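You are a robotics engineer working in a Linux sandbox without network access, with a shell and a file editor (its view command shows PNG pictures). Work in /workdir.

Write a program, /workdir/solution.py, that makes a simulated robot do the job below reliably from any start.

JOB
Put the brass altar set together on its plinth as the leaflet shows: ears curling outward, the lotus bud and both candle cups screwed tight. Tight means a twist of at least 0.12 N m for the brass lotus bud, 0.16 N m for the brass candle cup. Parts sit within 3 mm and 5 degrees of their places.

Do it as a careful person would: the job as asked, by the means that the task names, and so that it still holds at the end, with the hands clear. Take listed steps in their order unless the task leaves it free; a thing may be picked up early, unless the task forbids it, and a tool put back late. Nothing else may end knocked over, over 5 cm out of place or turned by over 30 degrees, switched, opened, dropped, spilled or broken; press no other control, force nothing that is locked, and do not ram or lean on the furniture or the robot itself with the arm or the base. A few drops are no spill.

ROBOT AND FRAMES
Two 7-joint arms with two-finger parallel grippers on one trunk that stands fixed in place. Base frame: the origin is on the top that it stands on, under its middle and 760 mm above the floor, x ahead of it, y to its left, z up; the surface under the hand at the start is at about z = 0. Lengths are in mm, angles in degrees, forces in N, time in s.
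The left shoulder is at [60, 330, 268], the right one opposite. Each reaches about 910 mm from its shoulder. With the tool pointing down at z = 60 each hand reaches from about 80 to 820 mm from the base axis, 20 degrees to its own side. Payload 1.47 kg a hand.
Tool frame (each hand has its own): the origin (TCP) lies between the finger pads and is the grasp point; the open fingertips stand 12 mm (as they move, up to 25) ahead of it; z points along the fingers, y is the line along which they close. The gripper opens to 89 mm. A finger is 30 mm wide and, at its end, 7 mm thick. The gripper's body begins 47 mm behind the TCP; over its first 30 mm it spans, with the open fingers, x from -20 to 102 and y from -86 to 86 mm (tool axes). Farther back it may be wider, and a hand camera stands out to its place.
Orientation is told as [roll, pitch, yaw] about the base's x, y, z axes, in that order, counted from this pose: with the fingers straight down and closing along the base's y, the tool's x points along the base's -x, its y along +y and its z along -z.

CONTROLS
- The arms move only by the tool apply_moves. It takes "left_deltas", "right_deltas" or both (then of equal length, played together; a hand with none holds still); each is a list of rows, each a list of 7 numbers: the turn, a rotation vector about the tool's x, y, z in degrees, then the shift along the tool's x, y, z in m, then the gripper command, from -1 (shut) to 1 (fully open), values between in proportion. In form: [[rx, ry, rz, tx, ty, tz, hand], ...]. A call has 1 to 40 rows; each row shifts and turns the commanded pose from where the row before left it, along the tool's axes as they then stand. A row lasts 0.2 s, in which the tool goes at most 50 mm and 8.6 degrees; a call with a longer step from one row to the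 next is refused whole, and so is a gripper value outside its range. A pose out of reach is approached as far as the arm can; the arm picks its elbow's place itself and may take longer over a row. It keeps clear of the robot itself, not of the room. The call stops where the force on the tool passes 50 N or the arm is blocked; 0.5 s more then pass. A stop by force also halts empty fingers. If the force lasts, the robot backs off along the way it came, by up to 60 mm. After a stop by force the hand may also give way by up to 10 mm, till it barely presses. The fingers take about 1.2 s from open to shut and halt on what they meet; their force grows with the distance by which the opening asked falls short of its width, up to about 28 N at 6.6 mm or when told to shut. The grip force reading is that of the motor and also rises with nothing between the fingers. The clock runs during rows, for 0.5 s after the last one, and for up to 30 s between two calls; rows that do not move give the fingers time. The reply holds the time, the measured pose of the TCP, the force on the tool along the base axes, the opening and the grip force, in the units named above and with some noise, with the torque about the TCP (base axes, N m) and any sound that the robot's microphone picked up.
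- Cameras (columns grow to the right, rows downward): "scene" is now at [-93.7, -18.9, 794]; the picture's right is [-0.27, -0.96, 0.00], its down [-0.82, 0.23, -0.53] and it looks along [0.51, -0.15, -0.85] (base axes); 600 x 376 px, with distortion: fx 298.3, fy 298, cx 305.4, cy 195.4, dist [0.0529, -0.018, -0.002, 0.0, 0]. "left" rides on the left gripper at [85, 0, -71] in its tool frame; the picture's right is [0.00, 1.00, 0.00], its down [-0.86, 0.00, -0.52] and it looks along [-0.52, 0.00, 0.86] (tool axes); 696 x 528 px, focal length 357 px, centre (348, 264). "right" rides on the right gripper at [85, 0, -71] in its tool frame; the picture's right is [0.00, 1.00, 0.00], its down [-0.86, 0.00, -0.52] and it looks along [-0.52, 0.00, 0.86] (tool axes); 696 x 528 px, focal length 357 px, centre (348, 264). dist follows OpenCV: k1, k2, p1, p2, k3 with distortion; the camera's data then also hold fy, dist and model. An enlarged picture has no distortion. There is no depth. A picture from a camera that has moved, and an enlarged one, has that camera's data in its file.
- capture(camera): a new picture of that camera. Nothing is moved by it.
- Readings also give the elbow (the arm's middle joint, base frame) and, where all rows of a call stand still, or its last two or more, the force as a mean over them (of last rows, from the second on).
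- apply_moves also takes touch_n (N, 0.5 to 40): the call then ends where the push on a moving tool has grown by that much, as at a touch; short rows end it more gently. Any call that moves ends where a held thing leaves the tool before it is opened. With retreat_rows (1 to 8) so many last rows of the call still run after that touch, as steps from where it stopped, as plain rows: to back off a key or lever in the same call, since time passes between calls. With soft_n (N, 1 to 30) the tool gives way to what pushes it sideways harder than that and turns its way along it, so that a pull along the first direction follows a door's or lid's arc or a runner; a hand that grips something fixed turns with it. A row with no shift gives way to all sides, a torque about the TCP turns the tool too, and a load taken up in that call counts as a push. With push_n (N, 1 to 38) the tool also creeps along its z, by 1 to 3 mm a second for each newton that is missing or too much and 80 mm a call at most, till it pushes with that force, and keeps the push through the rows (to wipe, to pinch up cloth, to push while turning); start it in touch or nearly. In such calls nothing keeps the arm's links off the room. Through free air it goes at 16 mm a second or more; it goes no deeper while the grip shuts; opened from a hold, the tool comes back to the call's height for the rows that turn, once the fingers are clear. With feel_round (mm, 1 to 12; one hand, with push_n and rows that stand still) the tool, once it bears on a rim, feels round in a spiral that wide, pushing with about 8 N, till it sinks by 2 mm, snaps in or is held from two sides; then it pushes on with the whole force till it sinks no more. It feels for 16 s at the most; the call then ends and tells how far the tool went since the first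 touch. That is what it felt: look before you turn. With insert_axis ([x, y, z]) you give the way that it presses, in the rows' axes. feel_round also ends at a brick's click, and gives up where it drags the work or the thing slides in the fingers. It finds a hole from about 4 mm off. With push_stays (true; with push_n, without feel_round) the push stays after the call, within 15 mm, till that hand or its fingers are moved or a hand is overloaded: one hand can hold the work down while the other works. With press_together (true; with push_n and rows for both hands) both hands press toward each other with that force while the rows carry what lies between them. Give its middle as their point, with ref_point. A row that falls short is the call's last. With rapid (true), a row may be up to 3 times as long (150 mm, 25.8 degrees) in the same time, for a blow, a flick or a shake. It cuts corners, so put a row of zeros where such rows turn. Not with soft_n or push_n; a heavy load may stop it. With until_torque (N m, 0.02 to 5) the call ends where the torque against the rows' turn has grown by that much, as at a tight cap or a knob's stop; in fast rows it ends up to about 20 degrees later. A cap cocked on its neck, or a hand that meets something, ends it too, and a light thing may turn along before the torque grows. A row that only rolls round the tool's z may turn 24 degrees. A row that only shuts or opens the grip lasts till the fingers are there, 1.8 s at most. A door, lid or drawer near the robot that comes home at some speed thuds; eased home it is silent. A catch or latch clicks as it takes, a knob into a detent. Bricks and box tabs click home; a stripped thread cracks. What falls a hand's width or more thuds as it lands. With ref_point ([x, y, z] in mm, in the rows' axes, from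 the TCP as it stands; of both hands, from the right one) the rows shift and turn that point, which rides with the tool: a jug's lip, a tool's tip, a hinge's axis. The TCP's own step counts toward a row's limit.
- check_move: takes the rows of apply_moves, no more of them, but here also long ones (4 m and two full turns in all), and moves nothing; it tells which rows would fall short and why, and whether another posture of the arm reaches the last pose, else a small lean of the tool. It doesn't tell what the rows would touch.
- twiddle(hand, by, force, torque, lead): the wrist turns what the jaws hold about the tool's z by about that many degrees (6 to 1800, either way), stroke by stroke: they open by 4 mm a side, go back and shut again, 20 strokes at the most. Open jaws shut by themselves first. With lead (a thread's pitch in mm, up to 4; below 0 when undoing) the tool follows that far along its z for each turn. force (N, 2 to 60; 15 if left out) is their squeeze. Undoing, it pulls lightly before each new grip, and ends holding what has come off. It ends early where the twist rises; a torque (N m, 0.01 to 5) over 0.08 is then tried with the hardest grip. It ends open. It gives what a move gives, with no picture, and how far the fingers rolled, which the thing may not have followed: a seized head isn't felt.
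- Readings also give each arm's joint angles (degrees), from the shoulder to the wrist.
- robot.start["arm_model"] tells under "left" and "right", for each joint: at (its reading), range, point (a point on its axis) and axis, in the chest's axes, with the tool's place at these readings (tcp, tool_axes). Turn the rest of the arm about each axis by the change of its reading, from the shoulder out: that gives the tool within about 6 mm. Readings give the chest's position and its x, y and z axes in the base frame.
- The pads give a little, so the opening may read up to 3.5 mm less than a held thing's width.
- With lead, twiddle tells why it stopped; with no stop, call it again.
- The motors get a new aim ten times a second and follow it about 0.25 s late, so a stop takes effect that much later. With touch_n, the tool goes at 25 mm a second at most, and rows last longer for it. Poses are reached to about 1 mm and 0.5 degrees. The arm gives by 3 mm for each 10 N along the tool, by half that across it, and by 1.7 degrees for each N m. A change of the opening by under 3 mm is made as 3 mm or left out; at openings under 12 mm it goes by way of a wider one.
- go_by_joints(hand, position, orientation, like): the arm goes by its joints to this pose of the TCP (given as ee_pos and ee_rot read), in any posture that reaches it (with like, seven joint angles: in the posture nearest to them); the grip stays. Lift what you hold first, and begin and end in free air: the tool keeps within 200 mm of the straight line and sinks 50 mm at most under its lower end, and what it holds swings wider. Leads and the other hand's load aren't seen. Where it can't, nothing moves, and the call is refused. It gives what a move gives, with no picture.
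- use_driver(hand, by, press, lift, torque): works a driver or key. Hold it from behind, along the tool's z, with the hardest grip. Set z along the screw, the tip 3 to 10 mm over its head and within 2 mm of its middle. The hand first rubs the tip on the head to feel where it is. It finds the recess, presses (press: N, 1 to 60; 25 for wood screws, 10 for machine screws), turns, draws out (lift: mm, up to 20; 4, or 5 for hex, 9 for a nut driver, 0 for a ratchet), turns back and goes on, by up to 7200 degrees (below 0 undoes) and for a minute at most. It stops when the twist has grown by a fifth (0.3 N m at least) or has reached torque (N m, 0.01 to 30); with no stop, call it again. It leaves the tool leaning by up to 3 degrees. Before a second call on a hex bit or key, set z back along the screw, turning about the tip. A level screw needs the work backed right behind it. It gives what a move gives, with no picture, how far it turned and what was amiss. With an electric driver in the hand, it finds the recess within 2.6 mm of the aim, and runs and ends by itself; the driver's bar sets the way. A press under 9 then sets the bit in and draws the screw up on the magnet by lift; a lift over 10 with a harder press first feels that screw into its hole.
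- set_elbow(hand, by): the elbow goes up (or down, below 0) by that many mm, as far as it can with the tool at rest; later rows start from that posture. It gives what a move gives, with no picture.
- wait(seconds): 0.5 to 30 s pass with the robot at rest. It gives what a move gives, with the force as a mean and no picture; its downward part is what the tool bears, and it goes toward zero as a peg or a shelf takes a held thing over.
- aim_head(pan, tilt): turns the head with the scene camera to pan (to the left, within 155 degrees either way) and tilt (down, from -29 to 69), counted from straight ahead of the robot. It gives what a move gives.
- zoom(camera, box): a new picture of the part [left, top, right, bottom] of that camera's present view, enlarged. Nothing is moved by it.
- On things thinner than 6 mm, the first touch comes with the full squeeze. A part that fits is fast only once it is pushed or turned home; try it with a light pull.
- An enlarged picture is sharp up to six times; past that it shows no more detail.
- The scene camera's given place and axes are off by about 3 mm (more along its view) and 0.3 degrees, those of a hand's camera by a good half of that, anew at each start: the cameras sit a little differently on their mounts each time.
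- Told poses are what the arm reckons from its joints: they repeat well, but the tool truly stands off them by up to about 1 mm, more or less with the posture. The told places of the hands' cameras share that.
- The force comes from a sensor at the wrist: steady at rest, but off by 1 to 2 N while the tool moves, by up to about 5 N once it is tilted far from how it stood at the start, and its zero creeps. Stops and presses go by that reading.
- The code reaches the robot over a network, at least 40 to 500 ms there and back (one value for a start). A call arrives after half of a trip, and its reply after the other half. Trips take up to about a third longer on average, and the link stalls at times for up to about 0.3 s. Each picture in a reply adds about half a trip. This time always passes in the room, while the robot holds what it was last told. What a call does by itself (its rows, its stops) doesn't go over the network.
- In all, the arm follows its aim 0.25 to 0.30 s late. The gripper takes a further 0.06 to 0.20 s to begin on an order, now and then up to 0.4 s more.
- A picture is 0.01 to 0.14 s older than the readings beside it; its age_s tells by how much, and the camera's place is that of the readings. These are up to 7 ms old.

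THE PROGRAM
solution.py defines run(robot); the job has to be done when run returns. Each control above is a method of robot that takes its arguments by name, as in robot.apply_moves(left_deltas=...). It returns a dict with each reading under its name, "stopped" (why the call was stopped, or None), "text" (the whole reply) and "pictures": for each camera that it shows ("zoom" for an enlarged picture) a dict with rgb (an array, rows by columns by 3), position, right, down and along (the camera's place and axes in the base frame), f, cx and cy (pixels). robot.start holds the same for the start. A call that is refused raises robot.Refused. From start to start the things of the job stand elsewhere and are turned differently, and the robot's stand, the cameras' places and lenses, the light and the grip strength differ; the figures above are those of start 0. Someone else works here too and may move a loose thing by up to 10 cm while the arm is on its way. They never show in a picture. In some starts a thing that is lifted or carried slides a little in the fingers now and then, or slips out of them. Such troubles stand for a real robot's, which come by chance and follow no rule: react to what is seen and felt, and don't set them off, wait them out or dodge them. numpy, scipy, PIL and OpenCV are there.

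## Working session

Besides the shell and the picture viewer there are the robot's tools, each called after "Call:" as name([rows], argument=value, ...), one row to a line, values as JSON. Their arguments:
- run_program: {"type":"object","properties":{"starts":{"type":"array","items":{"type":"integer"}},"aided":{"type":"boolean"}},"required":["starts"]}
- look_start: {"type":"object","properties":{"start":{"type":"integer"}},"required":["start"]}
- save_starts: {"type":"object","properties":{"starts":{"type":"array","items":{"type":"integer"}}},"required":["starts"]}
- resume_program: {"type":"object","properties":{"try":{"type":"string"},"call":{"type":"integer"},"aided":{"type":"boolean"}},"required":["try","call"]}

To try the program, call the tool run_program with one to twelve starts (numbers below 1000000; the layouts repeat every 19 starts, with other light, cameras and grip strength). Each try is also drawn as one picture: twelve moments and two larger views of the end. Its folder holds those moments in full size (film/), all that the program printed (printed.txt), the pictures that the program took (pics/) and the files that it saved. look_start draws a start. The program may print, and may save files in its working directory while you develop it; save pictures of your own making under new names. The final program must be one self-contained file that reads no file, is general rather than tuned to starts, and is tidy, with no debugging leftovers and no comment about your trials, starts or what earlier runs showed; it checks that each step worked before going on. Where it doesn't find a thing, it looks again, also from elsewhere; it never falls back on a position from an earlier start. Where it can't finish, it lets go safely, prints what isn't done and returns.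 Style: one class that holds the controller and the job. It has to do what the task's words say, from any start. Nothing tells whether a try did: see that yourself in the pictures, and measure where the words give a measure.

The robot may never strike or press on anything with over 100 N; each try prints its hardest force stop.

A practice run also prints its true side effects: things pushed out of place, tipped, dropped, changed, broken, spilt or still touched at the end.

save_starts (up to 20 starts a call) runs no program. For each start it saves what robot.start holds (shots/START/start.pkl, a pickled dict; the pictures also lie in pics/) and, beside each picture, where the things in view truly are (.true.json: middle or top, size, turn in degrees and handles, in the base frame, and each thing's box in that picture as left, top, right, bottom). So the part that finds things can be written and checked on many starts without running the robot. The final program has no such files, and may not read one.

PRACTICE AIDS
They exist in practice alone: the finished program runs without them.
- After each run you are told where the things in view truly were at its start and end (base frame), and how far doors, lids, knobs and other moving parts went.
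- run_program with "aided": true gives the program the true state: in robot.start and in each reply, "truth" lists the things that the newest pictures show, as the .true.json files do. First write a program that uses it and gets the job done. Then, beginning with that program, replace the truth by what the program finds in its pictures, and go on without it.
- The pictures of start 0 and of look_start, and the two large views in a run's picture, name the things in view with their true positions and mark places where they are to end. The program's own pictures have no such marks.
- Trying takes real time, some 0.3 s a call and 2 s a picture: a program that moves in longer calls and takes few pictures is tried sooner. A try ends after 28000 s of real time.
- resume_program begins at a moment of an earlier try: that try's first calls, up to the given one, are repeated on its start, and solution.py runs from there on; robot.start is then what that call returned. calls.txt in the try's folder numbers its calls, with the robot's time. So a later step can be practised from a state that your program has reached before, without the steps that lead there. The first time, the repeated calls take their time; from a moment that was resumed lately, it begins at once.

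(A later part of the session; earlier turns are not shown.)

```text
3, [0.0, 0.0, 0.0]), (-0.3, [-1.4, 0.5, -0.0]), (-0.3, [0.1, -0.0, 0.0]), (1, [1.5, -0.6, 0.1]), (-1, [-1.3, 0.6, 0.3]), (3, [2.6, -0.0, -1.0]), (-3, [-2.2, -0.2, 0.2])]
STEP 1 [(0.3, [-0.0, -0.0, -0.1]), (0.3, [-0.3, 1.0, 0.2]), (0.3, [0.0, 0.0, 0.0]), (0.3, [0.0, 0.0, 0.0]), (-0.3, [0.0, 0.0, 0.0]), (-0.3, [0.0, 0.0, 0.0]), (-0.3, [0.0, 0.0, 0.0]), (-0.3, [0.3, -1.0, -0.2]), (1, [-0.3, 1.1, 0.1]), (-1, [-0.4, -1.5, 0.0]), (3, [0.1, 3.5, 0.3]), (-3, [-0.1, -3.1, -0.2])]
[go] t=62.2 r p=[200.6, -370.7, 199.6] r=[0.2, -0.3, 163.8] F=[0.2, 0.1, -0.2] T=[-0.02, 0.03, 0.0] w=60.0 g=0.0 q=[-15, -77, 0, 170, 0, 88, 1] stop=None []
[go] t=64.4 r p=[200.2, -371.6, 118.1] r=[-0.1, 0.2, 163.8] F=[0.0, -0.2, 0.3] T=[0.01, 0.01, 0.01] w=60.0 g=0.0 q=[16, -93, -40, 181, -40, 92, 33] stop=None []
[grip] t=66.2 r p=[200.2, -371.2, 117.9] r=[0.0, 0.3, 163.4] F=[0.3, 0.5, 0.3] T=[-0.05, 0.01, 0.0] w=23.6 g=27.9 q=[16, -93, -40, 181, -40, 92, 34] stop=None []
GRIP 27.9
[dz] t=68.5 r p=[200.1, -370.9, 258.4] r=[0.0, 0.2, 163.4] F=[-0.2, 0.0, -3.4] T=[0.0, -0.03, 0.0] w=23.6 g=27.3 q=[31, -83, -22, 157, -22, 104, 39] stop=None []
[go] t=70.4 r p=[386.1, -254.8, 258.1] r=[-0.2, 0.1, -166.9] F=[0.1, 0.0, -3.2] T=[0.0, -0.02, 0.01] w=23.6 g=28.2 q=[61, -38, -39, 137, -23, 75, 22] stop=None []
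[go] t=72.5 r p=[383.8, -254.2, 157.7] r=[0.1, -0.3, -166.9] F=[0.0, -0.1, -3.2] T=[0.01, 0.01, 0.0] w=23.6 g=28.3 q=[62, -31, -47, 149, -27, 56, 22] stop=None []
[touch] t=75.5 r p=[384.7, -254.2, 143.1] r=[0.0, -0.3, -166.9] F=[0.1, -0.2, -2.4] T=[0.02, 0.0, 0.0] w=23.6 g=27.6 q=[62, -29, -48, 150, -27, 53, 21] stop=stopped in row 10 (right hand): the force on the tool changed by as much as was asked; the commanded pose now lies on the row's line, as far along as the tool got ["stopped in row 10 (right hand): the force on the tool changed by as much as was asked; the commanded pose now lies on the row's line, as far along as the tool got"]
TORQUE [(6.9, 0.03, 143.0), (7.1, 0.09, 142.9), (6.8, 0.1, 142.9), (6.8, -0.05, 142.8), (6.1, 0.05, 142.8)]
SLIP [(11.5, 142.8), (14.2, 142.7), (19.0, 142.6), (20.0, 142.4), (21.7, 142.2), (22.5, 140.8), (22.7, 138.9), (22.9, 138.0)]
[grip] t=106.0 r p=[386.7, -253.6, 138.0] r=[-0.5, 0.3, 167.9] F=[-0.1, -0.1, 0.0] T=[0.0, -0.01, 0.0] w=49.6 g=0.1 q=[56, -25, -43, 151, -22, 50, 42] stop=None []
[dz] t=107.5 r p=[385.1, -253.0, 234.0] r=[-0.1, 0.2, 167.9] F=[0.1, -0.3, 0.3] T=[0.04, 0.0, 0.01] w=49.6 g=0.1 q=[55, -34, -36, 141, -20, 69, 44] stop=None []

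start 23: the program ran to its end; ended at 94 s after 69 calls; force stops 0; side effects: none; picture: runs/012_start23/film.png
truly, at the start (base frame, mm): rosewood plinth middle [371.0, -68.0, 16.0], turned -50.0 degrees; brass censer middle [269.0, -131.0, 47.0], turned -43.0 degrees; brass ear middle [199.0, 183.0, 44.0], turned -50.0 degrees; brass ear middle [240.0, 133.0, 44.0], turned -50.0 degrees; censer lid middle [198.0, -268.0, 23.0], turned -145.0 degrees; brass candlestick middle [174.0, 66.0, 62.0], turned 39.0 degrees; brass drip pan middle [358.0, -294.0, 8.0], turned 156.0 degrees; brass candlestick middle [238.0, -359.0, 62.0], turned 169.0 degrees; brass drip pan middle [420.0, -380.0, 8.0], turned -144.0 degrees; brass lotus bud middle [467.0, -306.0, 13.0], turned -38.0 degrees; brass candle cup middle [573.0, -405.0, 13.0], turned -61.0 degrees; altar set leaflet middle [510.0, 134.0, 133.0], turned -69.0 degrees; blue plug middle [539.0, -499.0, 7.0], turned -50.0 degrees; yellow plug middle [564.0, -530.0, 7.0], turned -50.0 degrees; green plug middle [590.0, -561.0, 7.0], turned -50.0 degrees; left party speaker middle [762.0, -427.0, 87.0], turned -50.0 degrees
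truly, at the end (base frame, mm): rosewood plinth middle [371.0, -68.0, 16.0], turned -50.0 degrees; brass censer middle [269.0, -131.0, 47.0], turned -43.0 degrees; brass ear middle [199.0, 183.0, 44.0], turned -50.0 degrees; brass ear middle [240.0, 133.0, 44.0], turned -50.0 degrees; censer lid middle [198.0, -268.0, 23.0], turned -145.0 degrees; brass candlestick middle [295.0, 25.0, 87.0], turned 0.0 degrees; brass drip pan middle [358.0, -294.0, 8.0], turned 156.0 degrees; brass candlestick middle [238.0, -359.0, 62.0], turned 169.0 degrees; brass drip pan middle [420.0, -380.0, 8.0], turned -144.0 degrees; brass lotus bud middle [467.0, -306.0, 13.0], turned -38.0 degrees; brass candle cup middle [261.0, -461.0, 13.0], turned 107.0 degrees; brass candle cup middle [573.0, -405.0, 13.0], turned -61.0 degrees; slotted block middle [217.0, 161.0, 11.0], turned -50.0 degrees; altar set leaflet middle [510.0, 134.0, 133.0], turned -69.0 degrees
0, 0.0, 0.0]), (-0.3, [0.0, 0.0, 0.0]), (-0.3, [0.0, 0.0, 0.0]), (-0.3, [0.0, 0.0, 0.0]), (-0.3, [-0.8, -0.1, 0.3]), (1, [1.0, 0.0, -0.1]), (-1, [-0.1, 0.0, -0.1]), (3, [2.0, -0.4, 0.1]), (-3, [-2.4, 0.5, 0.1])]
STEP 1 [(0.3, [-0.0, -0.1, -0.0]), (0.3, [0.0, 0.0, 0.0]), (0.3, [0.0, 0.0, 0.0]), (0.3, [0.2, 1.1, -0.1]), (-0.3, [-0.0, -0.1, -0.0]), (-0.3, [-0.1, -1.1, -0.0]), (-0.3, [0.0, 0.1, 0.0]), (-0.3, [0.0, 0.0, 0.0]), (1, [0.0, 0.0, 0.0]), (-1, [-0.1, 0.0, 0.0]), (3, [-0.8, 2.3, 0.0]), (-3, [0.8, -3.4, 0.3])]
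[go] t=52.4 r p=[174.2, 66.2, 200.7] r=[-0.4, -0.1, -106.3] F=[0.0, -0.1, 0.3] T=[0.02, -0.01, 0.0] w=60.1 g=0.0 q=[70, -9, 4, 131, 1, 58, -1] stop=None []
[go] t=54.2 r p=[174.2, 65.4, 117.0] r=[0.0, 0.0, -105.7] F=[-0.2, -0.4, -0.1] T=[0.05, -0.03, 0.01] w=60.1 g=0.2 q=[69, -1, 5, 138, 0, 43, 0] stop=None []
[grip] t=55.9 r p=[174.1, 65.5, 117.1] r=[0.1, 0.0, -105.7] F=[-0.4, 0.1, 0.3] T=[-0.01, -0.06, 0.01] w=23.5 g=28.1 q=[69, -1, 5, 138, 0, 43, 0] stop=None []
GRIP 28.1
[dz] t=57.7 r p=[173.2, 65.9, 257.4] r=[0.0, 0.0, -105.7] F=[-0.1, 0.1, -3.4] T=[0.0, -0.02, 0.0] w=23.5 g=28.0 q=[72, -12, 2, 125, 0, 67, -1] stop=None []
[go] t=59.8 r p=[293.5, 23.5, 258.2] r=[0.4, 0.1, -123.7] F=[-0.1, -0.1, -3.2] T=[0.02, -0.01, 0.0] w=23.5 g=27.7 q=[62, -10, -5, 123, -1, 67, 1] stop=None []
[go] t=62.5 r p=[293.7, 24.5, 158.0] r=[-0.1, -0.3, -123.7] F=[0.0, -0.1, -3.2] T=[0.02, 0.0, 0.0] w=23.5 g=27.3 q=[61, -3, -5, 133, 0, 51, 0] stop=None []
[touch] t=65.4 r p=[293.9, 24.0, 142.2] r=[-0.1, -0.3, -123.7] F=[-0.3, -0.4, -1.8] T=[-0.01, 0.0, 0.0] w=23.5 g=27.8 q=[61, -2, -4, 134, 0, 48, 0] stop=stopped in row 12 (right hand): the force on the tool changed by as much as was asked; the commanded pose now lies on the row's line, as far along as the tool got ["stopped in row 12 (right hand): the force on the tool changed by as much as was asked; the commanded pose now lies on the row's line, as far along as the tool got"]
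TORQUE [(6.6, 0.08, 142.6), (7.0, 0.18, 142.5), (6.3, 0.06, 142.4), (6.7, 0.11, 142.3), (6.7, 0.08, 142.3)]
SLIP [(10.7, 142.4), (11.7, 142.3), (15.4, 142.5), (18.5, 142.7), (19.8, 142.7), (22.5, 142.2), (22.5, 140.8), (22.5, 139.1)]
[grip] t=92.8 r p=[295.1, 25.7, 138.4] r=[-0.6, 0.1, -148.3] F=[0.1, -0.2, 0.2] T=[0.02, 0.01, 0.0] w=49.6 g=0.1 q=[60, -1, -3, 134, 0, 47, 24] stop=None []
[dz] t=94.1 r p=[293.7, 24.8, 232.8] r=[-0.2, -0.2, -148.3] F=[0.2, -0.2, 0.2] T=[0.04, 0.04, 0.0] w=49.6 g=0.0 q=[59, -8, -2, 125, 0, 63, 25] stop=None []

start 24: the program ran to its end; ended at 104 s after 69 calls; force stops 0; side effects: none; picture: runs/012_start24/film.png
truly, at the start (base frame, mm): rosewood plinth middle [410.0, -63.0, 16.0], turned -96.0 degrees; brass censer middle [295.0, 19.0, 47.0], turned -88.0 degrees; brass ear middle [376.0, 234.0, 44.0], turned -62.0 degrees; brass ear middle [407.0, 177.0, 44.0], turned -62.0 degrees; censer lid middle [160.0, -55.0, 23.0], turned -116.0 degrees; brass candlestick middle [298.0, -140.0, 62.0], turned 57.0 degrees; brass drip pan middle [321.0, -270.0, 8.0], turned -3.0 degrees; brass candlestick middle [47.0, -103.0, 62.0], turned -34.0 degrees; brass lotus bud middle [135.0, -190.0, 13.0], turned -162.0 degrees; brass candle cup middle [182.0, -299.0, 13.0], turned -171.0 degrees; left party speaker middle [424.0, -592.0, 87.0], turned -96.0 degrees; altar set leaflet middle [647.0, 15.0, 133.0], turned -111.0 degrees; slotted block middle [389.0, 209.0, 11.0], turned -62.0 degrees; microphone receiver middle [416.0, -752.0, 37.0], turned -96.0 degrees
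truly, at the end (base frame, mm): rosewood plinth middle [410.0, -63.0, 16.0], turned -96.0 degrees; brass censer middle [295.0, 19.0, 47.0], turned -88.0 degrees; brass ear middle [376.0, 234.0, 44.0], turned -62.0 degrees; brass ear middle [407.0, 177.0, 44.0], turned -62.0 degrees; censer lid middle [160.0, -55.0, 23.0], turned -116.0 degrees; brass candlestick middle [424.0, 57.0, 87.0], turned 42.0 degrees; brass drip pan middle [321.0, -270.0, 8.0], turned -3.0 degrees; brass candlestick middle [47.0, -103.0, 62.0], turned -34.0 degrees; brass drip pan middle [306.0, -462.0, 8.0], turned -13.0 degrees; brass lotus bud middle [135.0, -190.0, 13.0], turned -162.0 degrees; brass candle cup middle [182.0, -299.0, 13.0], turned -171.0 degrees; brass candle cup middle [252.0, -378.0, 13.0], turned -98.0 degrees; altar set leaflet middle [647.0, 15.0, 133.0], turned -111.0 degrees; slotted block middle [389.0, 209.0, 11.0], turned -62.0 degrees
1, 0.0, 0.1]), (-0.3, [0.0, 0.0, 0.0]), (-0.3, [0.0, 0.0, 0.0]), (-0.3, [-1.4, -0.2, 0.1]), (-0.3, [0.1, 0.1, -0.0]), (1, [1.1, 0.0, -1.2]), (-1, [-1.5, -0.2, 0.2]), (3, [3.6, 0.3, -0.0]), (-3, [-3.2, -0.2, 0.0])]
STEP 1 [(0.3, [0.2, 0.0, -0.0]), (0.3, [-0.9, 0.5, 0.3]), (0.3, [0.1, -0.1, -0.1]), (0.3, [0.9, 0.9, 0.1]), (-0.3, [-0.1, -0.1, 0.1]), (-0.3, [-0.7, -1.0, -0.2]), (-0.3, [0.1, 0.1, -0.0]), (-0.3, [0.9, -0.6, -0.1]), (1, [-0.9, 0.8, 0.3]), (-1, [0.7, -0.6, -0.1]), (3, [0.0, 2.8, 0.1]), (-3, [0.1, -3.1, -0.0])]
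[go] t=59.2 r p=[298.0, -140.6, 199.6] r=[-0.1, 0.1, -141.6] F=[0.0, 0.0, 0.0] T=[-0.01, -0.01, -0.01] w=60.0 g=0.1 q=[38, -32, 1, 151, 0, 61, 0] stop=None []
[go] t=61.1 r p=[297.9, -139.6, 118.0] r=[-0.1, 0.0, -141.6] F=[0.0, 0.0, 0.1] T=[0.0, 0.02, 0.0] w=60.0 g=0.2 q=[38, -23, 1, 159, 1, 44, 0] stop=None []
[grip] t=62.8 r p=[298.0, -139.6, 118.2] r=[-0.2, 0.1, -141.6] F=[0.3, -0.3, 0.2] T=[0.0, 0.03, 0.0] w=23.6 g=27.9 q=[38, -23, 1, 159, 1, 44, 0] stop=None []
GRIP 27.9
[dz] t=64.8 r p=[297.3, -139.5, 258.3] r=[-0.1, 0.0, -141.6] F=[0.4, -0.1, -3.3] T=[0.03, 0.05, -0.01] w=23.6 g=27.6 q=[38, -34, 0, 143, 0, 72, 0] stop=None []
[go] t=66.8 r p=[422.1, 57.3, 257.4] r=[0.1, -0.1, -133.0] F=[0.1, 0.1, -2.9] T=[-0.01, 0.0, -0.01] w=23.6 g=27.9 q=[41, 11, 6, 99, -1, 71, 1] stop=None []
[go] t=68.7 r p=[422.7, 55.7, 158.3] r=[0.1, 0.1, -133.1] F=[0.0, 0.0, -3.2] T=[0.0, 0.0, 0.0] w=23.6 g=27.6 q=[41, 15, 6, 110, -2, 55, 1] stop=None []
[touch] t=71.8 r p=[422.8, 56.1, 143.5] r=[0.1, 0.1, -133.1] F=[0.3, 0.4, -2.0] T=[-0.01, -0.02, 0.0] w=23.6 g=28.0 q=[41, 16, 6, 111, -2, 53, 2] stop=stopped in row 11 (right hand): the force on the tool changed by as much as was asked; the commanded pose now lies on the row's line, as far along as the tool got ["stopped in row 11 (right hand): the force on the tool changed by as much as was asked; the commanded pose now lies on the row's line, as far along as the tool got"]
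TORQUE [(7.1, 0.1, 143.5), (6.4, 0.13, 143.4), (7.0, 0.13, 143.3), (7.4, 0.0, 143.3), (6.1, 0.09, 143.1)]
SLIP [(8.3, 143.1), (10.0, 143.1), (13.1, 143.2), (16.1, 143.3), (17.3, 143.4), (20.3, 143.6), (21.3, 143.6), (22.5, 143.2)]
[grip] t=102.0 r p=[424.2, 58.4, 142.5] r=[-0.6, 0.4, -158.0] F=[0.0, 0.0, 0.0] T=[0.0, 0.01, 0.01] w=49.6 g=0.0 q=[43, 17, 4, 111, -1, 52, 26] stop=None []
[dz] t=103.5 r p=[422.5, 56.8, 233.0] r=[-0.1, 0.2, -158.0] F=[0.0, -0.4, -0.4] T=[0.05, 0.01, 0.0] w=49.6 g=0.1 q=[43, 11, 4, 102, -1, 66, 26] stop=None []

start 25: the program ran to its end; ended at 91 s after 69 calls; force stops 0; side effects: none; picture: runs/012_start25/film.png
truly, at the start (base frame, mm): rosewood plinth middle [347.0, -500.0, 16.0], turned 132.0 degrees; brass censer middle [442.0, -409.0, 47.0], turned 132.0 degrees; brass ear middle [568.0, -667.0, 44.0], turned 160.0 degrees; brass ear middle [507.0, -644.0, 44.0], turned 160.0 degrees; censer lid middle [513.0, -347.0, 23.0], turned 131.0 degrees; brass candlestick middle [344.0, -319.0, 62.0], turned 128.0 degrees; brass drip pan middle [279.0, -228.0, 8.0], turned -3.0 degrees; brass candlestick middle [415.0, -145.0, 62.0], turned 133.0 degrees; brass drip pan middle [131.0, -237.0, 8.0], turned 131.0 degrees; brass lotus bud middle [494.0, -192.0, 13.0], turned -8.0 degrees; brass candle cup middle [417.0, -280.0, 13.0], turned -128.0 degrees; brass candle cup middle [174.0, -133.0, 13.0], turned -114.0 degrees; altar set leaflet middle [162.0, -662.0, 133.0], turned 141.0 degrees; slotted block middle [541.0, -657.0, 11.0], turned 160.0 degrees; blue plug middle [152.0, -66.0, 7.0], turned 131.0 degrees
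truly, at the end (base frame, mm): rosewood plinth middle [306.0, -448.0, 16.0], turned 131.0 degrees; brass censer middle [442.0, -409.0, 47.0], turned 132.0 degrees; brass ear middle [507.0, -644.0, 44.0], turned 160.0 degrees; censer lid middle [513.0, -347.0, 23.0], turned 131.0 degrees; brass candlestick middle [344.0, -319.0, 62.0], turned 128.0 degrees; brass drip pan middle [279.0, -228.0, 8.0], turned -3.0 degrees; brass candlestick middle [536.0, -128.0, 19.0], turned -155.0 degrees; brass drip pan middle [131.0, -237.0, 8.0], turned 131.0 degrees; brass lotus bud middle [507.0, -230.0, 12.0], turned -48.0 degrees; brass candle cup middle [417.0, -280.0, 13.0], turned -128.0 degrees; brass candle cup middle [174.0, -133.0, 13.0], turned -114.0 degrees; slotted block middle [541.0, -657.0, 11.0], turned 160.0 degrees; altar set leaflet middle [162.0, -662.0, 133.0], turned 141.0 degrees
 -145.0, 62.0] [ 415. -145.    0.]
STEP 0 [(0.3, [0.1, 0.2, -0.0]), (0.3, [0.8, -0.6, -0.1]), (0.3, [-0.1, 0.0, -0.0]), (0.3, [0.0, 0.0, 0.0]), (-0.3, [0.0, 0.0, 0.0]), (-0.3, [0.0, 0.0, 0.0]), (-0.3, [0.0, 0.0, 0.0]), (-0.3, [-0.8, 0.7, 0.2]), (1, [1.0, -0.7, 0.1]), (-1, [-0.0, 0.1, -0.0]), (3, [2.6, -0.2, -0.2]), (-3, [-3.0, 0.0, 0.2])]
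STEP 1 [(0.3, [0.0, -0.1, 0.1]), (0.3, [-0.2, 1.6, -0.1]), (0.3, [-0.0, -0.1, 0.0]), (0.3, [0.0, 0.0, 0.0]), (-0.3, [0.0, 0.0, 0.0]), (-0.3, [0.0, 0.0, 0.0]), (-0.3, [0.0, 0.0, 0.0]), (-0.3, [0.2, -1.7, -1.0]), (1, [-0.3, 2.0, 1.2]), (-1, [0.3, -2.0, -1.1]), (3, [-0.5, 3.3, 0.1]), (-3, [-0.2, -2.6, -0.2])]
[go] t=49.9 r p=[415.2, -144.8, 199.8] r=[-0.2, 0.0, -152.5] F=[0.0, 0.4, 0.1] T=[-0.05, 0.0, 0.01] w=59.9 g=0.0 q=[27, -11, 0, 134, 0, 57, 0] stop=None []
[go] t=51.6 r p=[415.8, -145.5, 117.5] r=[0.2, 0.1, -152.4] F=[-0.1, -0.2, -0.1] T=[0.03, 0.0, 0.01] w=59.9 g=0.2 q=[27, -3, 1, 141, 0, 42, 0] stop=None []
[grip] t=53.2 r p=[415.5, -145.5, 117.5] r=[0.3, 0.2, -152.4] F=[-0.4, 0.5, 0.1] T=[-0.04, -0.04, 0.01] w=23.5 g=28.0 q=[27, -4, 1, 141, 0, 42, 0] stop=None []
GRIP 28.0
[dz] t=54.7 r p=[415.3, -145.2, 210.3] r=[0.2, 0.2, -152.4] F=[-0.3, 0.3, 0.0] T=[-0.04, -0.04, 0.0] w=0.0 g=15.8 q=[26, -12, 1, 133, 0, 59, 0] stop=stopped in row 5 (right hand): the held thing left the tool; the commanded pose is now the measured one ['stopped in row 5 (right hand): the held thing left the tool; the commanded pose is now the measured one']
[go] t=57.3 r p=[426.8, -590.0, 257.2] r=[-0.3, -0.2, 144.8] F=[-0.3, 0.0, 0.1] T=[0.0, -0.03, 0.01] w=0.0 g=15.7 q=[-6, -5, -29, 117, -2, 68, 2] stop=None []
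[go] t=59.0 r p=[426.8, -589.1, 158.6] r=[0.3, 0.3, 144.9] F=[-0.1, 0.1, -0.2] T=[-0.01, 0.0, 0.01] w=0.0 g=15.4 q=[-6, 1, -29, 128, 0, 51, 0] stop=None []
[touch] t=62.2 r p=[427.2, -589.1, 134.1] r=[0.3, 0.3, 144.9] F=[0.1, 0.4, 0.3] T=[-0.07, 0.03, 0.0] w=0.0 g=16.1 q=[-6, 4, -29, 130, 2, 47, -2] stop=None []
TORQUE [(0.1, 0.0, 78.3), (0.1, 0.01, 56.0), (0.3, 0.01, 34.0), (10.4, 0.09, 24.2), (9.3, 0.07, 24.4)]
SLIP [(14.1, 24.3), (16.5, 24.3), (21.3, 24.3), (23.6, 24.3), (28.5, 24.3), (31.0, 24.3), (35.8, 24.3), (38.2, 24.3)]
[grip] t=89.7 r p=[428.2, -590.2, 24.4] r=[0.3, 0.0, 119.7] F=[2.0, -0.5, 0.1] T=[-0.03, 0.0, 0.03] w=49.3 g=0.1 q=[-7, 20, -27, 132, 17, 31, 13] stop=None []
[dz] t=90.9 r p=[425.8, -589.4, 116.0] r=[0.0, 0.4, 119.6] F=[0.3, 0.2, 0.2] T=[-0.04, 0.04, 0.0] w=49.6 g=0.1 q=[-2, 6, -33, 131, 4, 44, 22] stop=None []

start 26: the program ran to its end; ended at 112 s after 70 calls; force stops 0; side effects: none; picture: runs/012_start26/film.png
truly, at the start (base frame, mm): rosewood plinth middle [383.0, -79.0, 16.0], turned -47.0 degrees; brass censer middle [281.0, -159.0, 47.0], turned -47.0 degrees; brass ear middle [80.0, 86.0, 44.0], turned -20.0 degrees; brass ear middle [141.0, 63.0, 44.0], turned -20.0 degrees; censer lid middle [248.0, -297.0, 23.0], turned -58.0 degrees; brass candlestick middle [347.0, -345.0, 62.0], turned -46.0 degrees; brass drip pan middle [525.0, -267.0, 8.0], turned -49.0 degrees; brass candlestick middle [233.0, -427.0, 62.0], turned 34.0 degrees; brass drip pan middle [454.0, -412.0, 8.0], turned 52.0 degrees; brass lotus bud middle [386.0, -206.0, 13.0], turned -53.0 degrees; brass candle cup middle [423.0, -294.0, 13.0], turned 149.0 degrees; brass candle cup middle [517.0, -460.0, 13.0], turned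 -175.0 degrees; altar set leaflet middle [537.0, 85.0, 133.0], turned -44.0 degrees; blue plug middle [579.0, -498.0, 7.0], turned -47.0 degrees; yellow plug middle [606.0, -527.0, 7.0], turned -47.0 degrees
truly, at the end (base frame, mm): rosewood plinth middle [384.0, -79.0, 16.0], turned -47.0 degrees; brass censer middle [281.0, -159.0, 47.0], turned -47.0 degrees; brass ear middle [80.0, 86.0, 44.0], turned -20.0 degrees; brass ear middle [141.0, 63.0, 44.0], turned -20.0 degrees; censer lid middle [248.0, -297.0, 23.0], turned -58.0 degrees; brass candlestick middle [465.0, -166.0, 87.0], turned -44.0 degrees; brass drip pan middle [525.0, -267.0, 8.0], turned -49.0 degrees; brass candlestick middle [233.0, -427.0, 62.0], turned 34.0 degrees; brass drip pan middle [454.0, -412.0, 8.0], turned 52.0 degrees; brass lotus bud middle [386.0, -206.0, 13.0], turned -53.0 degrees; brass candle cup middle [426.0, -296.0, 13.0], turned 149.0 degrees; brass candle cup middle [517.0, -460.0, 13.0], turned -175.0 degrees; altar set leaflet middle [537.0, 85.0, 133.0], turned -44.0 degrees; blue plug middle [579.0, -498.0, 7.0], turned -47.0 degrees; left party speaker middle [796.0, -411.0, 87.0], turned -47.0 degrees
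3, -0.3, 0.0]), (0.3, [0.0, 0.0, 0.0]), (0.3, [-0.0, 1.1, -0.1]), (0.3, [0.0, 0.0, 0.0]), (-0.3, [0.0, 0.0, 0.0]), (-0.3, [0.3, -1.1, 0.1]), (-0.3, [0.1, -0.0, -0.0]), (-0.3, [0.0, 0.0, 0.0]), (1, [-0.5, 1.1, -0.0]), (-1, [0.1, -1.3, 0.1]), (3, [0.2, 2.6, -0.2]), (-3, [0.3, -2.1, 0.3])]
[go] t=53.6 r p=[347.1, -344.5, 199.8] r=[0.0, -0.2, 176.9] F=[-0.2, 0.2, -0.3] T=[-0.02, -0.03, 0.0] w=59.8 g=0.0 q=[-3, -35, 0, 153, 0, 62, 0] stop=None []
[go] t=55.2 r p=[346.9, -346.0, 117.7] r=[0.0, 0.0, 176.9] F=[-0.4, 0.5, -0.3] T=[-0.07, -0.04, 0.0] w=59.8 g=0.0 q=[-3, -27, 0, 162, 0, 45, 0] stop=None []
[grip] t=56.9 r p=[347.0, -346.0, 117.9] r=[0.1, 0.1, 176.9] F=[0.2, 0.3, 0.0] T=[-0.03, -0.04, -0.01] w=23.4 g=27.7 q=[-3, -27, 0, 162, 0, 45, 0] stop=None []
GRIP 27.7
[dz] t=58.7 r p=[345.6, -345.2, 257.8] r=[0.0, 0.1, 176.9] F=[0.1, 0.1, -3.3] T=[-0.02, 0.01, -0.01] w=23.4 g=28.3 q=[-3, -38, 0, 145, 0, 73, 0] stop=None []
[go] t=61.1 r p=[465.0, -166.9, 258.7] r=[0.1, 0.0, -157.9] F=[-0.1, 0.2, -3.5] T=[-0.04, -0.01, 0.0] w=23.4 g=27.9 q=[9, -8, 12, 120, 2, 67, -2] stop=None []
[go] t=63.8 r p=[465.5, -165.7, 157.4] r=[0.1, 0.0, -157.9] F=[0.0, 0.1, -3.4] T=[-0.02, 0.0, 0.0] w=23.4 g=27.6 q=[9, -1, 13, 130, 0, 50, 0] stop=None []
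[touch] t=66.0 r p=[465.7, -165.9, 148.2] r=[0.1, 0.0, -157.9] F=[0.1, 0.5, -2.3] T=[-0.08, -0.02, 0.01] w=23.4 g=27.4 q=[9, 0, 13, 131, 0, 49, 0] stop=stopped in row 8 (right hand): the force on the tool changed by as much as was asked; the commanded pose now lies on the row's line, as far along as the tool got ["stopped in row 8 (right hand): the force on the tool changed by as much as was asked; the commanded pose now lies on the row's line, as far along as the tool got"]
[feel] t=83.3 r p=[464.8, -164.3, 147.5] r=[0.4, 0.1, -156.6] F=[1.3, -3.5, 5.4] T=[-0.26, -0.09, -0.02] w=23.4 g=27.4 q=[10, 0, 13, 131, 0, 49, -1] stop=None ['the right tool went since the first touch: [-1.4, 1.1, -0.8]']
TORQUE [(8.0, 0.19, 147.9), (7.1, 0.12, 147.7), (5.6, 0.09, 147.7), (7.5, 0.09, 147.6), (5.6, 0.12, 147.6)]
SLIP [(9.7, 147.6), (11.0, 147.6), (14.7, 147.6), (16.0, 147.6), (19.1, 147.5), (21.0, 147.5), (22.6, 146.8), (22.5, 145.2)]
[grip] t=110.5 r p=[464.5, -163.4, 144.7] r=[-0.3, 0.4, 177.4] F=[0.1, 0.4, -0.3] T=[-0.06, 0.01, 0.0] w=49.7 g=0.1 q=[10, 0, 13, 132, 0, 48, 25] stop=None []
[dz] t=111.8 r p=[463.0, -161.5, 239.0] r=[0.0, 0.0, 177.4] F=[0.3, 0.3, -0.4] T=[-0.04, 0.05, -0.01] w=49.7 g=0.1 q=[10, -7, 13, 122, 2, 64, 24] stop=None []

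start 27: the program ran to its end; ended at 105 s after 70 calls; force stops 0; side effects: none; picture: runs/012_start27/film.png
truly, at the start (base frame, mm): rosewood plinth middle [385.0, -112.0, 16.0], turned -51.0 degrees; brass censer middle [295.0, -211.0, 47.0], turned -53.0 degrees; brass ear middle [173.0, 84.0, 44.0], turned -72.0 degrees; brass ear middle [193.0, 22.0, 44.0], turned -72.0 degrees; censer lid middle [200.0, -316.0, 23.0], turned 38.0 degrees; brass candlestick middle [423.0, -335.0, 62.0], turned -12.0 degrees; brass drip pan middle [513.0, -301.0, 8.0], turned -51.0 degrees; brass candlestick middle [324.0, -379.0, 62.0], turned 9.0 degrees; brass drip pan middle [520.0, -398.0, 8.0], turned -46.0 degrees; brass candle cup middle [265.0, -301.0, 13.0], turned -147.0 degrees; brass candle cup middle [400.0, -441.0, 13.0], turned 3.0 degrees; altar set leaflet middle [532.0, 13.0, 133.0], turned -52.0 degrees; blue plug middle [545.0, -546.0, 7.0], turned -51.0 degrees; yellow plug middle [570.0, -577.0, 7.0], turned -51.0 degrees; green plug middle [595.0, -608.0, 7.0], turned -51.0 degrees; slotted block middle [182.0, 57.0, 11.0], turned -72.0 degrees
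truly, at the end (base frame, mm): rosewood plinth middle [385.0, -112.0, 16.0], turned -51.0 degrees; brass censer middle [295.0, -211.0, 47.0], turned -53.0 degrees; brass ear middle [173.0, 84.0, 44.0], turned -72.0 degrees; brass ear middle [193.0, 22.0, 44.0], turned -72.0 degrees; censer lid middle [200.0, -316.0, 23.0], turned 38.0 degrees; brass candlestick middle [454.0, -207.0, 90.0], turned -14.0 degrees; brass drip pan middle [513.0, -301.0, 8.0], turned -51.0 degrees; brass candlestick middle [324.0, -379.0, 62.0], turned 9.0 degrees; brass drip pan middle [520.0, -398.0, 8.0], turned -46.0 degrees; brass lotus bud middle [201.0, -445.0, 13.0], turned 40.0 degrees; brass candle cup middle [265.0, -301.0, 13.0], turned -147.0 degrees; brass candle cup middle [396.0, -441.0, 13.0], turned 3.0 degrees; altar set leaflet middle [532.0, 13.0, 133.0], turned -52.0 degrees; blue plug middle [545.0, -546.0, 7.0], turned -51.0 degrees; left party speaker middle [769.0, -477.0, 87.0], turned -51.0 degrees; slotted block middle [182.0, 57.0, 11.0], turned -72.0 degrees
, [-0.1, 0.0, 0.3]), (0.3, [0.0, 0.0, 0.0]), (0.3, [-0.7, 1.0, -0.3]), (0.3, [0.1, -0.1, 0.0]), (-0.3, [0.0, 0.0, 0.0]), (-0.3, [0.0, 0.0, 0.0]), (-0.3, [0.6, -1.1, 0.0]), (-0.3, [0.0, 0.1, -0.0]), (1, [-0.4, 1.0, 0.2]), (-1, [0.2, -1.1, 0.0]), (3, [0.1, 3.0, -0.0]), (-3, [-0.1, -2.4, -0.1])]
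[go] t=48.1 r p=[422.8, -334.1, 200.7] r=[0.2, 0.4, 179.2] F=[0.1, 0.0, -0.1] T=[-0.01, 0.02, 0.0] w=60.0 g=0.1 q=[0, -19, 0, 141, 0, 58, 0] stop=None []
[go] t=49.7 r p=[423.1, -335.2, 117.5] r=[0.1, -0.2, 179.2] F=[0.2, 0.1, -0.1] T=[-0.01, 0.04, 0.0] w=60.0 g=0.0 q=[-1, -10, 0, 148, 0, 42, 0] stop=None []
[grip] t=51.4 r p=[422.6, -335.3, 117.4] r=[0.2, -0.2, 179.2] F=[-0.1, 0.7, -0.3] T=[-0.07, 0.01, -0.01] w=23.6 g=27.3 q=[-1, -10, 0, 148, 0, 42, 0] stop=None []
GRIP 27.3
[dz] t=53.2 r p=[422.5, -335.9, 257.8] r=[0.1, -0.2, 179.2] F=[-0.1, -0.1, -3.6] T=[0.02, -0.01, -0.01] w=23.6 g=27.6 q=[-1, -22, 0, 133, 0, 68, 0] stop=None []
[go] t=55.4 r p=[460.7, -206.4, 258.3] r=[-0.4, -0.1, -162.5] F=[0.2, 0.0, -3.5] T=[0.0, 0.04, -0.01] w=23.6 g=28.2 q=[8, -11, 8, 123, 2, 67, -2] stop=None []
[go] t=57.9 r p=[461.4, -204.6, 158.4] r=[0.0, 0.2, -163.0] F=[-0.1, -0.1, -3.7] T=[0.01, -0.01, 0.0] w=23.6 g=27.8 q=[8, -4, 9, 134, 1, 50, 0] stop=None []
[touch] t=60.0 r p=[460.9, -204.6, 149.0] r=[0.0, 0.2, -163.0] F=[-0.2, 0.4, -2.3] T=[-0.07, -0.01, 0.0] w=23.6 g=28.2 q=[8, -4, 9, 135, 1, 48, 0] stop=stopped in row 7 (right hand): the force on the tool changed by as much as was asked; the commanded pose now lies on the row's line, as far along as the tool got ["stopped in row 7 (right hand): the force on the tool changed by as much as was asked; the commanded pose now lies on the row's line, as far along as the tool got"]
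[feel] t=77.2 r p=[462.6, -203.7, 147.9] r=[0.3, 0.2, -162.8] F=[-1.7, -0.3, 5.0] T=[0.16, 0.12, 0.03] w=23.6 g=27.4 q=[8, -3, 9, 134, 0, 48, 0] stop=None ['the right tool went since the first touch: [1.3, 0.7, -1.3]']
TORQUE [(6.6, 0.05, 147.7), (8.2, 0.06, 147.6), (6.3, 0.06, 147.5), (8.1, 0.1, 147.5), (6.4, 0.06, 147.5)]
SLIP [(10.1, 147.5), (11.8, 147.6), (14.9, 147.6), (16.7, 147.6), (19.9, 147.5), (22.0, 147.5), (22.5, 146.8), (22.6, 145.0)]
[grip] t=103.8 r p=[464.6, -204.1, 143.2] r=[0.2, 0.2, 173.1] F=[0.1, 0.1, 0.2] T=[-0.01, 0.03, 0.0] w=49.6 g=0.0 q=[8, -2, 10, 134, 0, 48, 24] stop=None []
[dz] t=105.0 r p=[461.6, -204.5, 237.1] r=[0.1, 0.3, 173.0] F=[0.2, -0.2, -0.3] T=[0.05, 0.04, -0.01] w=49.6 g=0.0 q=[8, -10, 9, 126, 2, 64, 23] stop=None []

start 28: the program ran to its end; ended at 90 s after 69 calls; force stops 0; side effects: none; picture: runs/012_start28/film.png
truly, at the start (base frame, mm): rosewood plinth middle [392.0, -89.0, 16.0], turned -49.0 degrees; brass censer middle [310.0, -189.0, 47.0], turned -47.0 degrees; brass ear middle [223.0, 134.0, 44.0], turned -58.0 degrees; brass ear middle [257.0, 79.0, 44.0], turned -58.0 degrees; censer lid middle [206.0, -329.0, 23.0], turned 72.0 degrees; brass candlestick middle [431.0, -303.0, 62.0], turned -49.0 degrees; brass drip pan middle [526.0, -270.0, 8.0], turned -50.0 degrees; brass candlestick middle [336.0, -372.0, 62.0], turned -172.0 degrees; brass drip pan middle [557.0, -397.0, 8.0], turned 92.0 degrees; brass lotus bud middle [150.0, -18.0, 13.0], turned 80.0 degrees; brass candle cup middle [299.0, -460.0, 13.0], turned 141.0 degrees; brass candle cup middle [463.0, -375.0, 13.0], turned -76.0 degrees; altar set leaflet middle [518.0, 62.0, 133.0], turned -54.0 degrees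; blue plug middle [565.0, -514.0, 7.0], turned -50.0 degrees; slotted block middle [238.0, 110.0, 11.0], turned -58.0 degrees; yellow plug middle [591.0, -544.0, 7.0], turned -50.0 degrees
truly, at the end (base frame, mm): rosewood plinth middle [392.0, -89.0, 16.0], turned -49.0 degrees; brass censer middle [310.0, -189.0, 47.0], turned -47.0 degrees; brass ear middle [223.0, 134.0, 44.0], turned -58.0 degrees; brass ear middle [257.0, 79.0, 44.0], turned -58.0 degrees; censer lid middle [206.0, -329.0, 23.0], turned 72.0 degrees; brass candlestick middle [471.0, -180.0, 87.0], turned -54.0 degrees; brass drip pan middle [526.0, -270.0, 8.0], turned -50.0 degrees; brass candlestick middle [336.0, -372.0, 62.0], turned -172.0 degrees; brass drip pan middle [557.0, -397.0, 8.0], turned 92.0 degrees; brass lotus bud middle [150.0, -18.0, 13.0], turned 80.0 degrees; brass candle cup middle [299.0, -460.0, 13.0], turned 141.0 degrees; brass candle cup middle [464.0, -378.0, 13.0], turned -76.0 degrees; altar set leaflet middle [518.0, 62.0, 133.0], turned -54.0 degrees; blue plug middle [565.0, -514.0, 7.0], turned -50.0 degrees; slotted block middle [238.0, 110.0, 11.0], turned -58.0 degrees; left party speaker middle [787.0, -438.0, 87.0], turned -50.0 degrees
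0.5, 0.1]), (-0.3, [-0.0, 0.0, -0.1]), (-0.3, [-0.6, -0.7, -0.1]), (-0.3, [-0.7, 1.1, 0.2]), (-0.3, [0.1, -0.1, -0.0]), (1, [1.2, -0.2, 0.2]), (-1, [-1.4, 0.2, 0.0]), (3, [2.8, -0.2, 0.2]), (-3, [-2.8, 0.2, -0.2])]
STEP 1 [(0.3, [0.0, -0.1, 0.2]), (0.3, [0.0, 0.0, 0.0]), (0.3, [-0.6, 1.0, -0.2]), (0.3, [0.1, -0.1, -0.0]), (-0.3, [-0.1, 0.1, 0.0]), (-0.3, [0.1, 0.0, -0.0]), (-0.3, [0.5, -0.9, -0.0]), (-0.3, [-0.1, -0.0, 0.0]), (1, [-0.3, 0.7, 0.1]), (-1, [0.5, -0.7, -0.0]), (3, [0.4, 2.8, 0.1]), (-3, [-0.4, -3.0, 0.1])]
[go] t=49.2 r p=[431.3, -303.1, 200.2] r=[0.2, -0.1, -175.8] F=[0.1, -0.3, -0.5] T=[0.05, 0.01, 0.0] w=60.1 g=0.0 q=[4, -17, 0, 139, 0, 58, 0] stop=None []
[go] t=50.8 r p=[430.6, -302.2, 117.8] r=[-0.2, 0.0, -175.9] F=[-0.1, -0.3, -0.9] T=[0.04, -0.02, 0.01] w=60.1 g=0.0 q=[4, -9, 0, 146, 0, 42, 0] stop=None []
[grip] t=52.4 r p=[430.6, -302.3, 118.6] r=[-0.2, 0.0, -175.9] F=[0.6, -0.7, -0.5] T=[0.09, 0.03, 0.0] w=23.7 g=27.7 q=[4, -9, 0, 146, 0, 42, 0] stop=None []
GRIP 27.7
[dz] t=54.4 r p=[430.5, -302.8, 259.1] r=[-0.2, 0.0, -175.9] F=[0.0, -0.2, -3.7] T=[0.04, 0.0, 0.0] w=23.7 g=28.5 q=[4, -20, 0, 132, 0, 68, 0] stop=None []
[go] t=56.4 r p=[469.8, -180.0, 257.4] r=[-0.3, 0.3, -159.6] F=[0.0, -0.2, -3.7] T=[0.03, 0.0, 0.0] w=23.7 g=28.2 q=[12, -8, 8, 120, 2, 67, -2] stop=None []
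[go] t=58.9 r p=[471.3, -179.3, 158.2] r=[0.0, -0.1, -160.1] F=[0.0, -0.2, -3.6] T=[0.03, 0.0, -0.01] w=23.7 g=27.6 q=[12, -1, 8, 130, 0, 51, 0] stop=None []
[touch] t=61.5 r p=[471.4, -179.4, 143.7] r=[0.0, -0.1, -160.1] F=[0.0, -0.4, -2.2] T=[0.08, -0.03, 0.0] w=23.7 g=28.0 q=[12, 0, 8, 131, 0, 48, 0] stop=stopped in row 10 (right hand): the force on the tool changed by as much as was asked; the commanded pose now lies on the row's line, as far along as the tool got ["stopped in row 10 (right hand): the force on the tool changed by as much as was asked; the commanded pose now lies on the row's line, as far along as the tool got"]
TORQUE [(6.1, 0.11, 143.9), (7.6, 0.13, 144.0), (6.1, 0.12, 143.9), (6.4, 0.15, 143.8), (5.8, 0.11, 143.7)]
SLIP [(9.6, 143.9), (11.3, 144.0), (14.1, 143.9), (18.1, 144.2), (19.3, 144.2), (22.0, 144.0), (22.7, 143.3), (22.0, 141.6)]
[grip] t=88.2 r p=[473.1, -178.8, 140.7] r=[-0.2, 0.4, 175.2] F=[0.0, 0.0, 0.0] T=[0.0, 0.0, 0.0] w=49.7 g=0.0 q=[12, 1, 8, 132, 0, 47, 25] stop=None []
[dz] t=89.5 r p=[471.6, -178.7, 234.4] r=[0.2, 0.2, 175.2] F=[0.7, 0.3, -0.7] T=[-0.03, 0.1, 0.0] w=49.7 g=0.0 q=[12, -6, 8, 123, 1, 63, 24] stop=None []
```

```bash
cd /workdir; for R in $(ls -d runs/* | tail -10); do echo $R; grep -E '^(GRIP|TORQUE|SLIP|MOVED|Refused|.*Error)' $R/printed.txt | cut -c1-200; done; grep -h STEP runs/*start19/printed.txt runs/*start20/printed.txt
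```

```text
runs/011_start0
runs/012_start19
MOVED [395.0, -435.0, 62.0] [ 395. -435.    0.]
GRIP 28.0
TORQUE [(8.4, 0.01, 142.2), (7.5, -0.01, 142.1), (6.1, 0.04, 142.0), (6.9, 0.0, 142.0), (7.1, 0.02, 141.9)]
SLIP [(9.4, 141.9), (11.6, 141.9), (14.7, 141.8), (18.4, 142.0), (20.1, 141.9), (22.7, 141.4), (22.6, 140.1), (22.5, 138.5)]
runs/012_start21
MOVED [214.0, -64.0, 62.0] [214. -64.   0.]
GRIP 27.9
TORQUE [(7.6, 0.15, 143.5), (7.9, 0.14, 143.5), (8.0, 0.11, 143.5), (8.0, 0.15, 143.4), (5.9, 0.11, 143.3)]
SLIP [(9.8, 143.4), (11.4, 143.3), (14.6, 143.3), (17.8, 143.2), (19.3, 143.2), (22.2, 143.2), (22.5, 142.2), (22.5, 140.6)]
runs/012_start22
MOVED [200.0, -371.0, 62.0] [ 200. -371.    0.]
GRIP 27.9
TORQUE [(6.9, 0.03, 143.0), (7.1, 0.09, 142.9), (6.8, 0.1, 142.9), (6.8, -0.05, 142.8), (6.1, 0.05, 142.8)]
SLIP [(11.5, 142.8), (14.2, 142.7), (19.0, 142.6), (20.0, 142.4), (21.7, 142.2), (22.5, 140.8), (22.7, 138.9), (22.9, 138.0)]
runs/012_start23
MOVED [174.0, 66.0, 62.0] [174.  66.   0.]
GRIP 28.1
TORQUE [(6.6, 0.08, 142.6), (7.0, 0.18, 142.5), (6.3, 0.06, 142.4), (6.7, 0.11, 142.3), (6.7, 0.08, 142.3)]
SLIP [(10.7, 142.4), (11.7, 142.3), (15.4, 142.5), (18.5, 142.7), (19.8, 142.7), (22.5, 142.2), (22.5, 140.8), (22.5, 139.1)]
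runs/012_start24
MOVED [298.0, -140.0, 62.0] [ 298. -140.    0.]
GRIP 27.9
TORQUE [(7.1, 0.1, 143.5), (6.4, 0.13, 143.4), (7.0, 0.13, 143.3), (7.4, 0.0, 143.3), (6.1, 0.09, 143.1)]
SLIP [(8.3, 143.1), (10.0, 143.1), (13.1, 143.2), (16.1, 143.3), (17.3, 143.4), (20.3, 143.6), (21.3, 143.6), (22.5, 143.2)]
runs/012_start25
MOVED [415.0, -145.0, 62.0] [ 415. -145.    0.]
GRIP 28.0
TORQUE [(0.1, 0.0, 78.3), (0.1, 0.01, 56.0), (0.3, 0.01, 34.0), (10.4, 0.09, 24.2), (9.3, 0.07, 24.4)]
SLIP [(14.1, 24.3), (16.5, 24.3), (21.3, 24.3), (23.6, 24.3), (28.5, 24.3), (31.0, 24.3), (35.8, 24.3), (38.2, 24.3)]
runs/012_start26
MOVED [347.0, -345.0, 62.0] [ 347. -345.    0.]
GRIP 27.7
TORQUE [(8.0, 0.19, 147.9), (7.1, 0.12, 147.7), (5.6, 0.09, 147.7), (7.5, 0.09, 147.6), (5.6, 0.12, 147.6)]
SLIP [(9.7, 147.6), (11.0, 147.6), (14.7, 147.6), (16.0, 147.6), (19.1, 147.5), (21.0, 147.5), (22.6, 146.8), (22.5, 145.2)]
runs/012_start27
MOVED [423.0, -335.0, 62.0] [ 423. -335.    0.]
GRIP 27.3
TORQUE [(6.6, 0.05, 147.7), (8.2, 0.06, 147.6), (6.3, 0.06, 147.5), (8.1, 0.1, 147.5), (6.4, 0.06, 147.5)]
SLIP [(10.1, 147.5), (11.8, 147.6), (14.9, 147.6), (16.7, 147.6), (19.9, 147.5), (22.0, 147.5), (22.5, 146.8), (22.6, 145.0)]
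runs/012_start28
MOVED [431.0, -303.0, 62.0] [ 431. -303.    0.]
GRIP 27.7
TORQUE [(6.1, 0.11, 143.9), (7.6, 0.13, 144.0), (6.1, 0.12, 143.9), (6.4, 0.15, 143.8), (5.8, 0.11, 143.7)]
SLIP [(9.6, 143.9), (11.3, 144.0), (14.1, 143.9), (18.1, 144.2), (19.3, 144.2), (22.0, 144.0), (22.7, 143.3), (22.0, 141.6)]
STEP 0 [(0.3, [0.6, -0.2, -0.6]), (0.3, [-0.1, -0.1, 0.1]), (0.3, [0.1, -0.0, 0.0]), (0.3, [0.9, 0.1, -0.2]), (-0.3, [-0.1, 0.0, 0.1]), (-0.3, [-1.1, 0.0, 0.2]), (-0.3, [0.1, -0.0, -0.1]), (-0.3, [0.0, 0.0, 0.0]), (1, [0.0, 0.1, -0.0]), (-1, [-0.0, -0.1, 0.0]), (3, [2.5, -0.0, -0.1]), (-3, [-3.2, -0.1, 0.6])]
STEP 1 [(0.3, [0.3, 0.0, -0.3]), (0.3, [-0.1, 1.2, -0.0]), (0.3, [-0.0, -0.1, 0.0]), (0.3, [0.0, 0.0, 0.0]), (-0.3, [0.0, 0.0, 0.0]), (-0.3, [0.0, 0.0, 0.0]), (-0.3, [0.0, 0.0, 0.0]), (-0.3, [-0.0, -1.1, 0.0]), (1, [-0.1, 1.4, 0.1]), (-1, [-0.0, -0.1, 0.1]), (3, [-0.1, 3.5, -0.2]), (-3, [0.1, -3.4, 0.3])]grep: runs/*start20/printed.txt: No such file or directory
```

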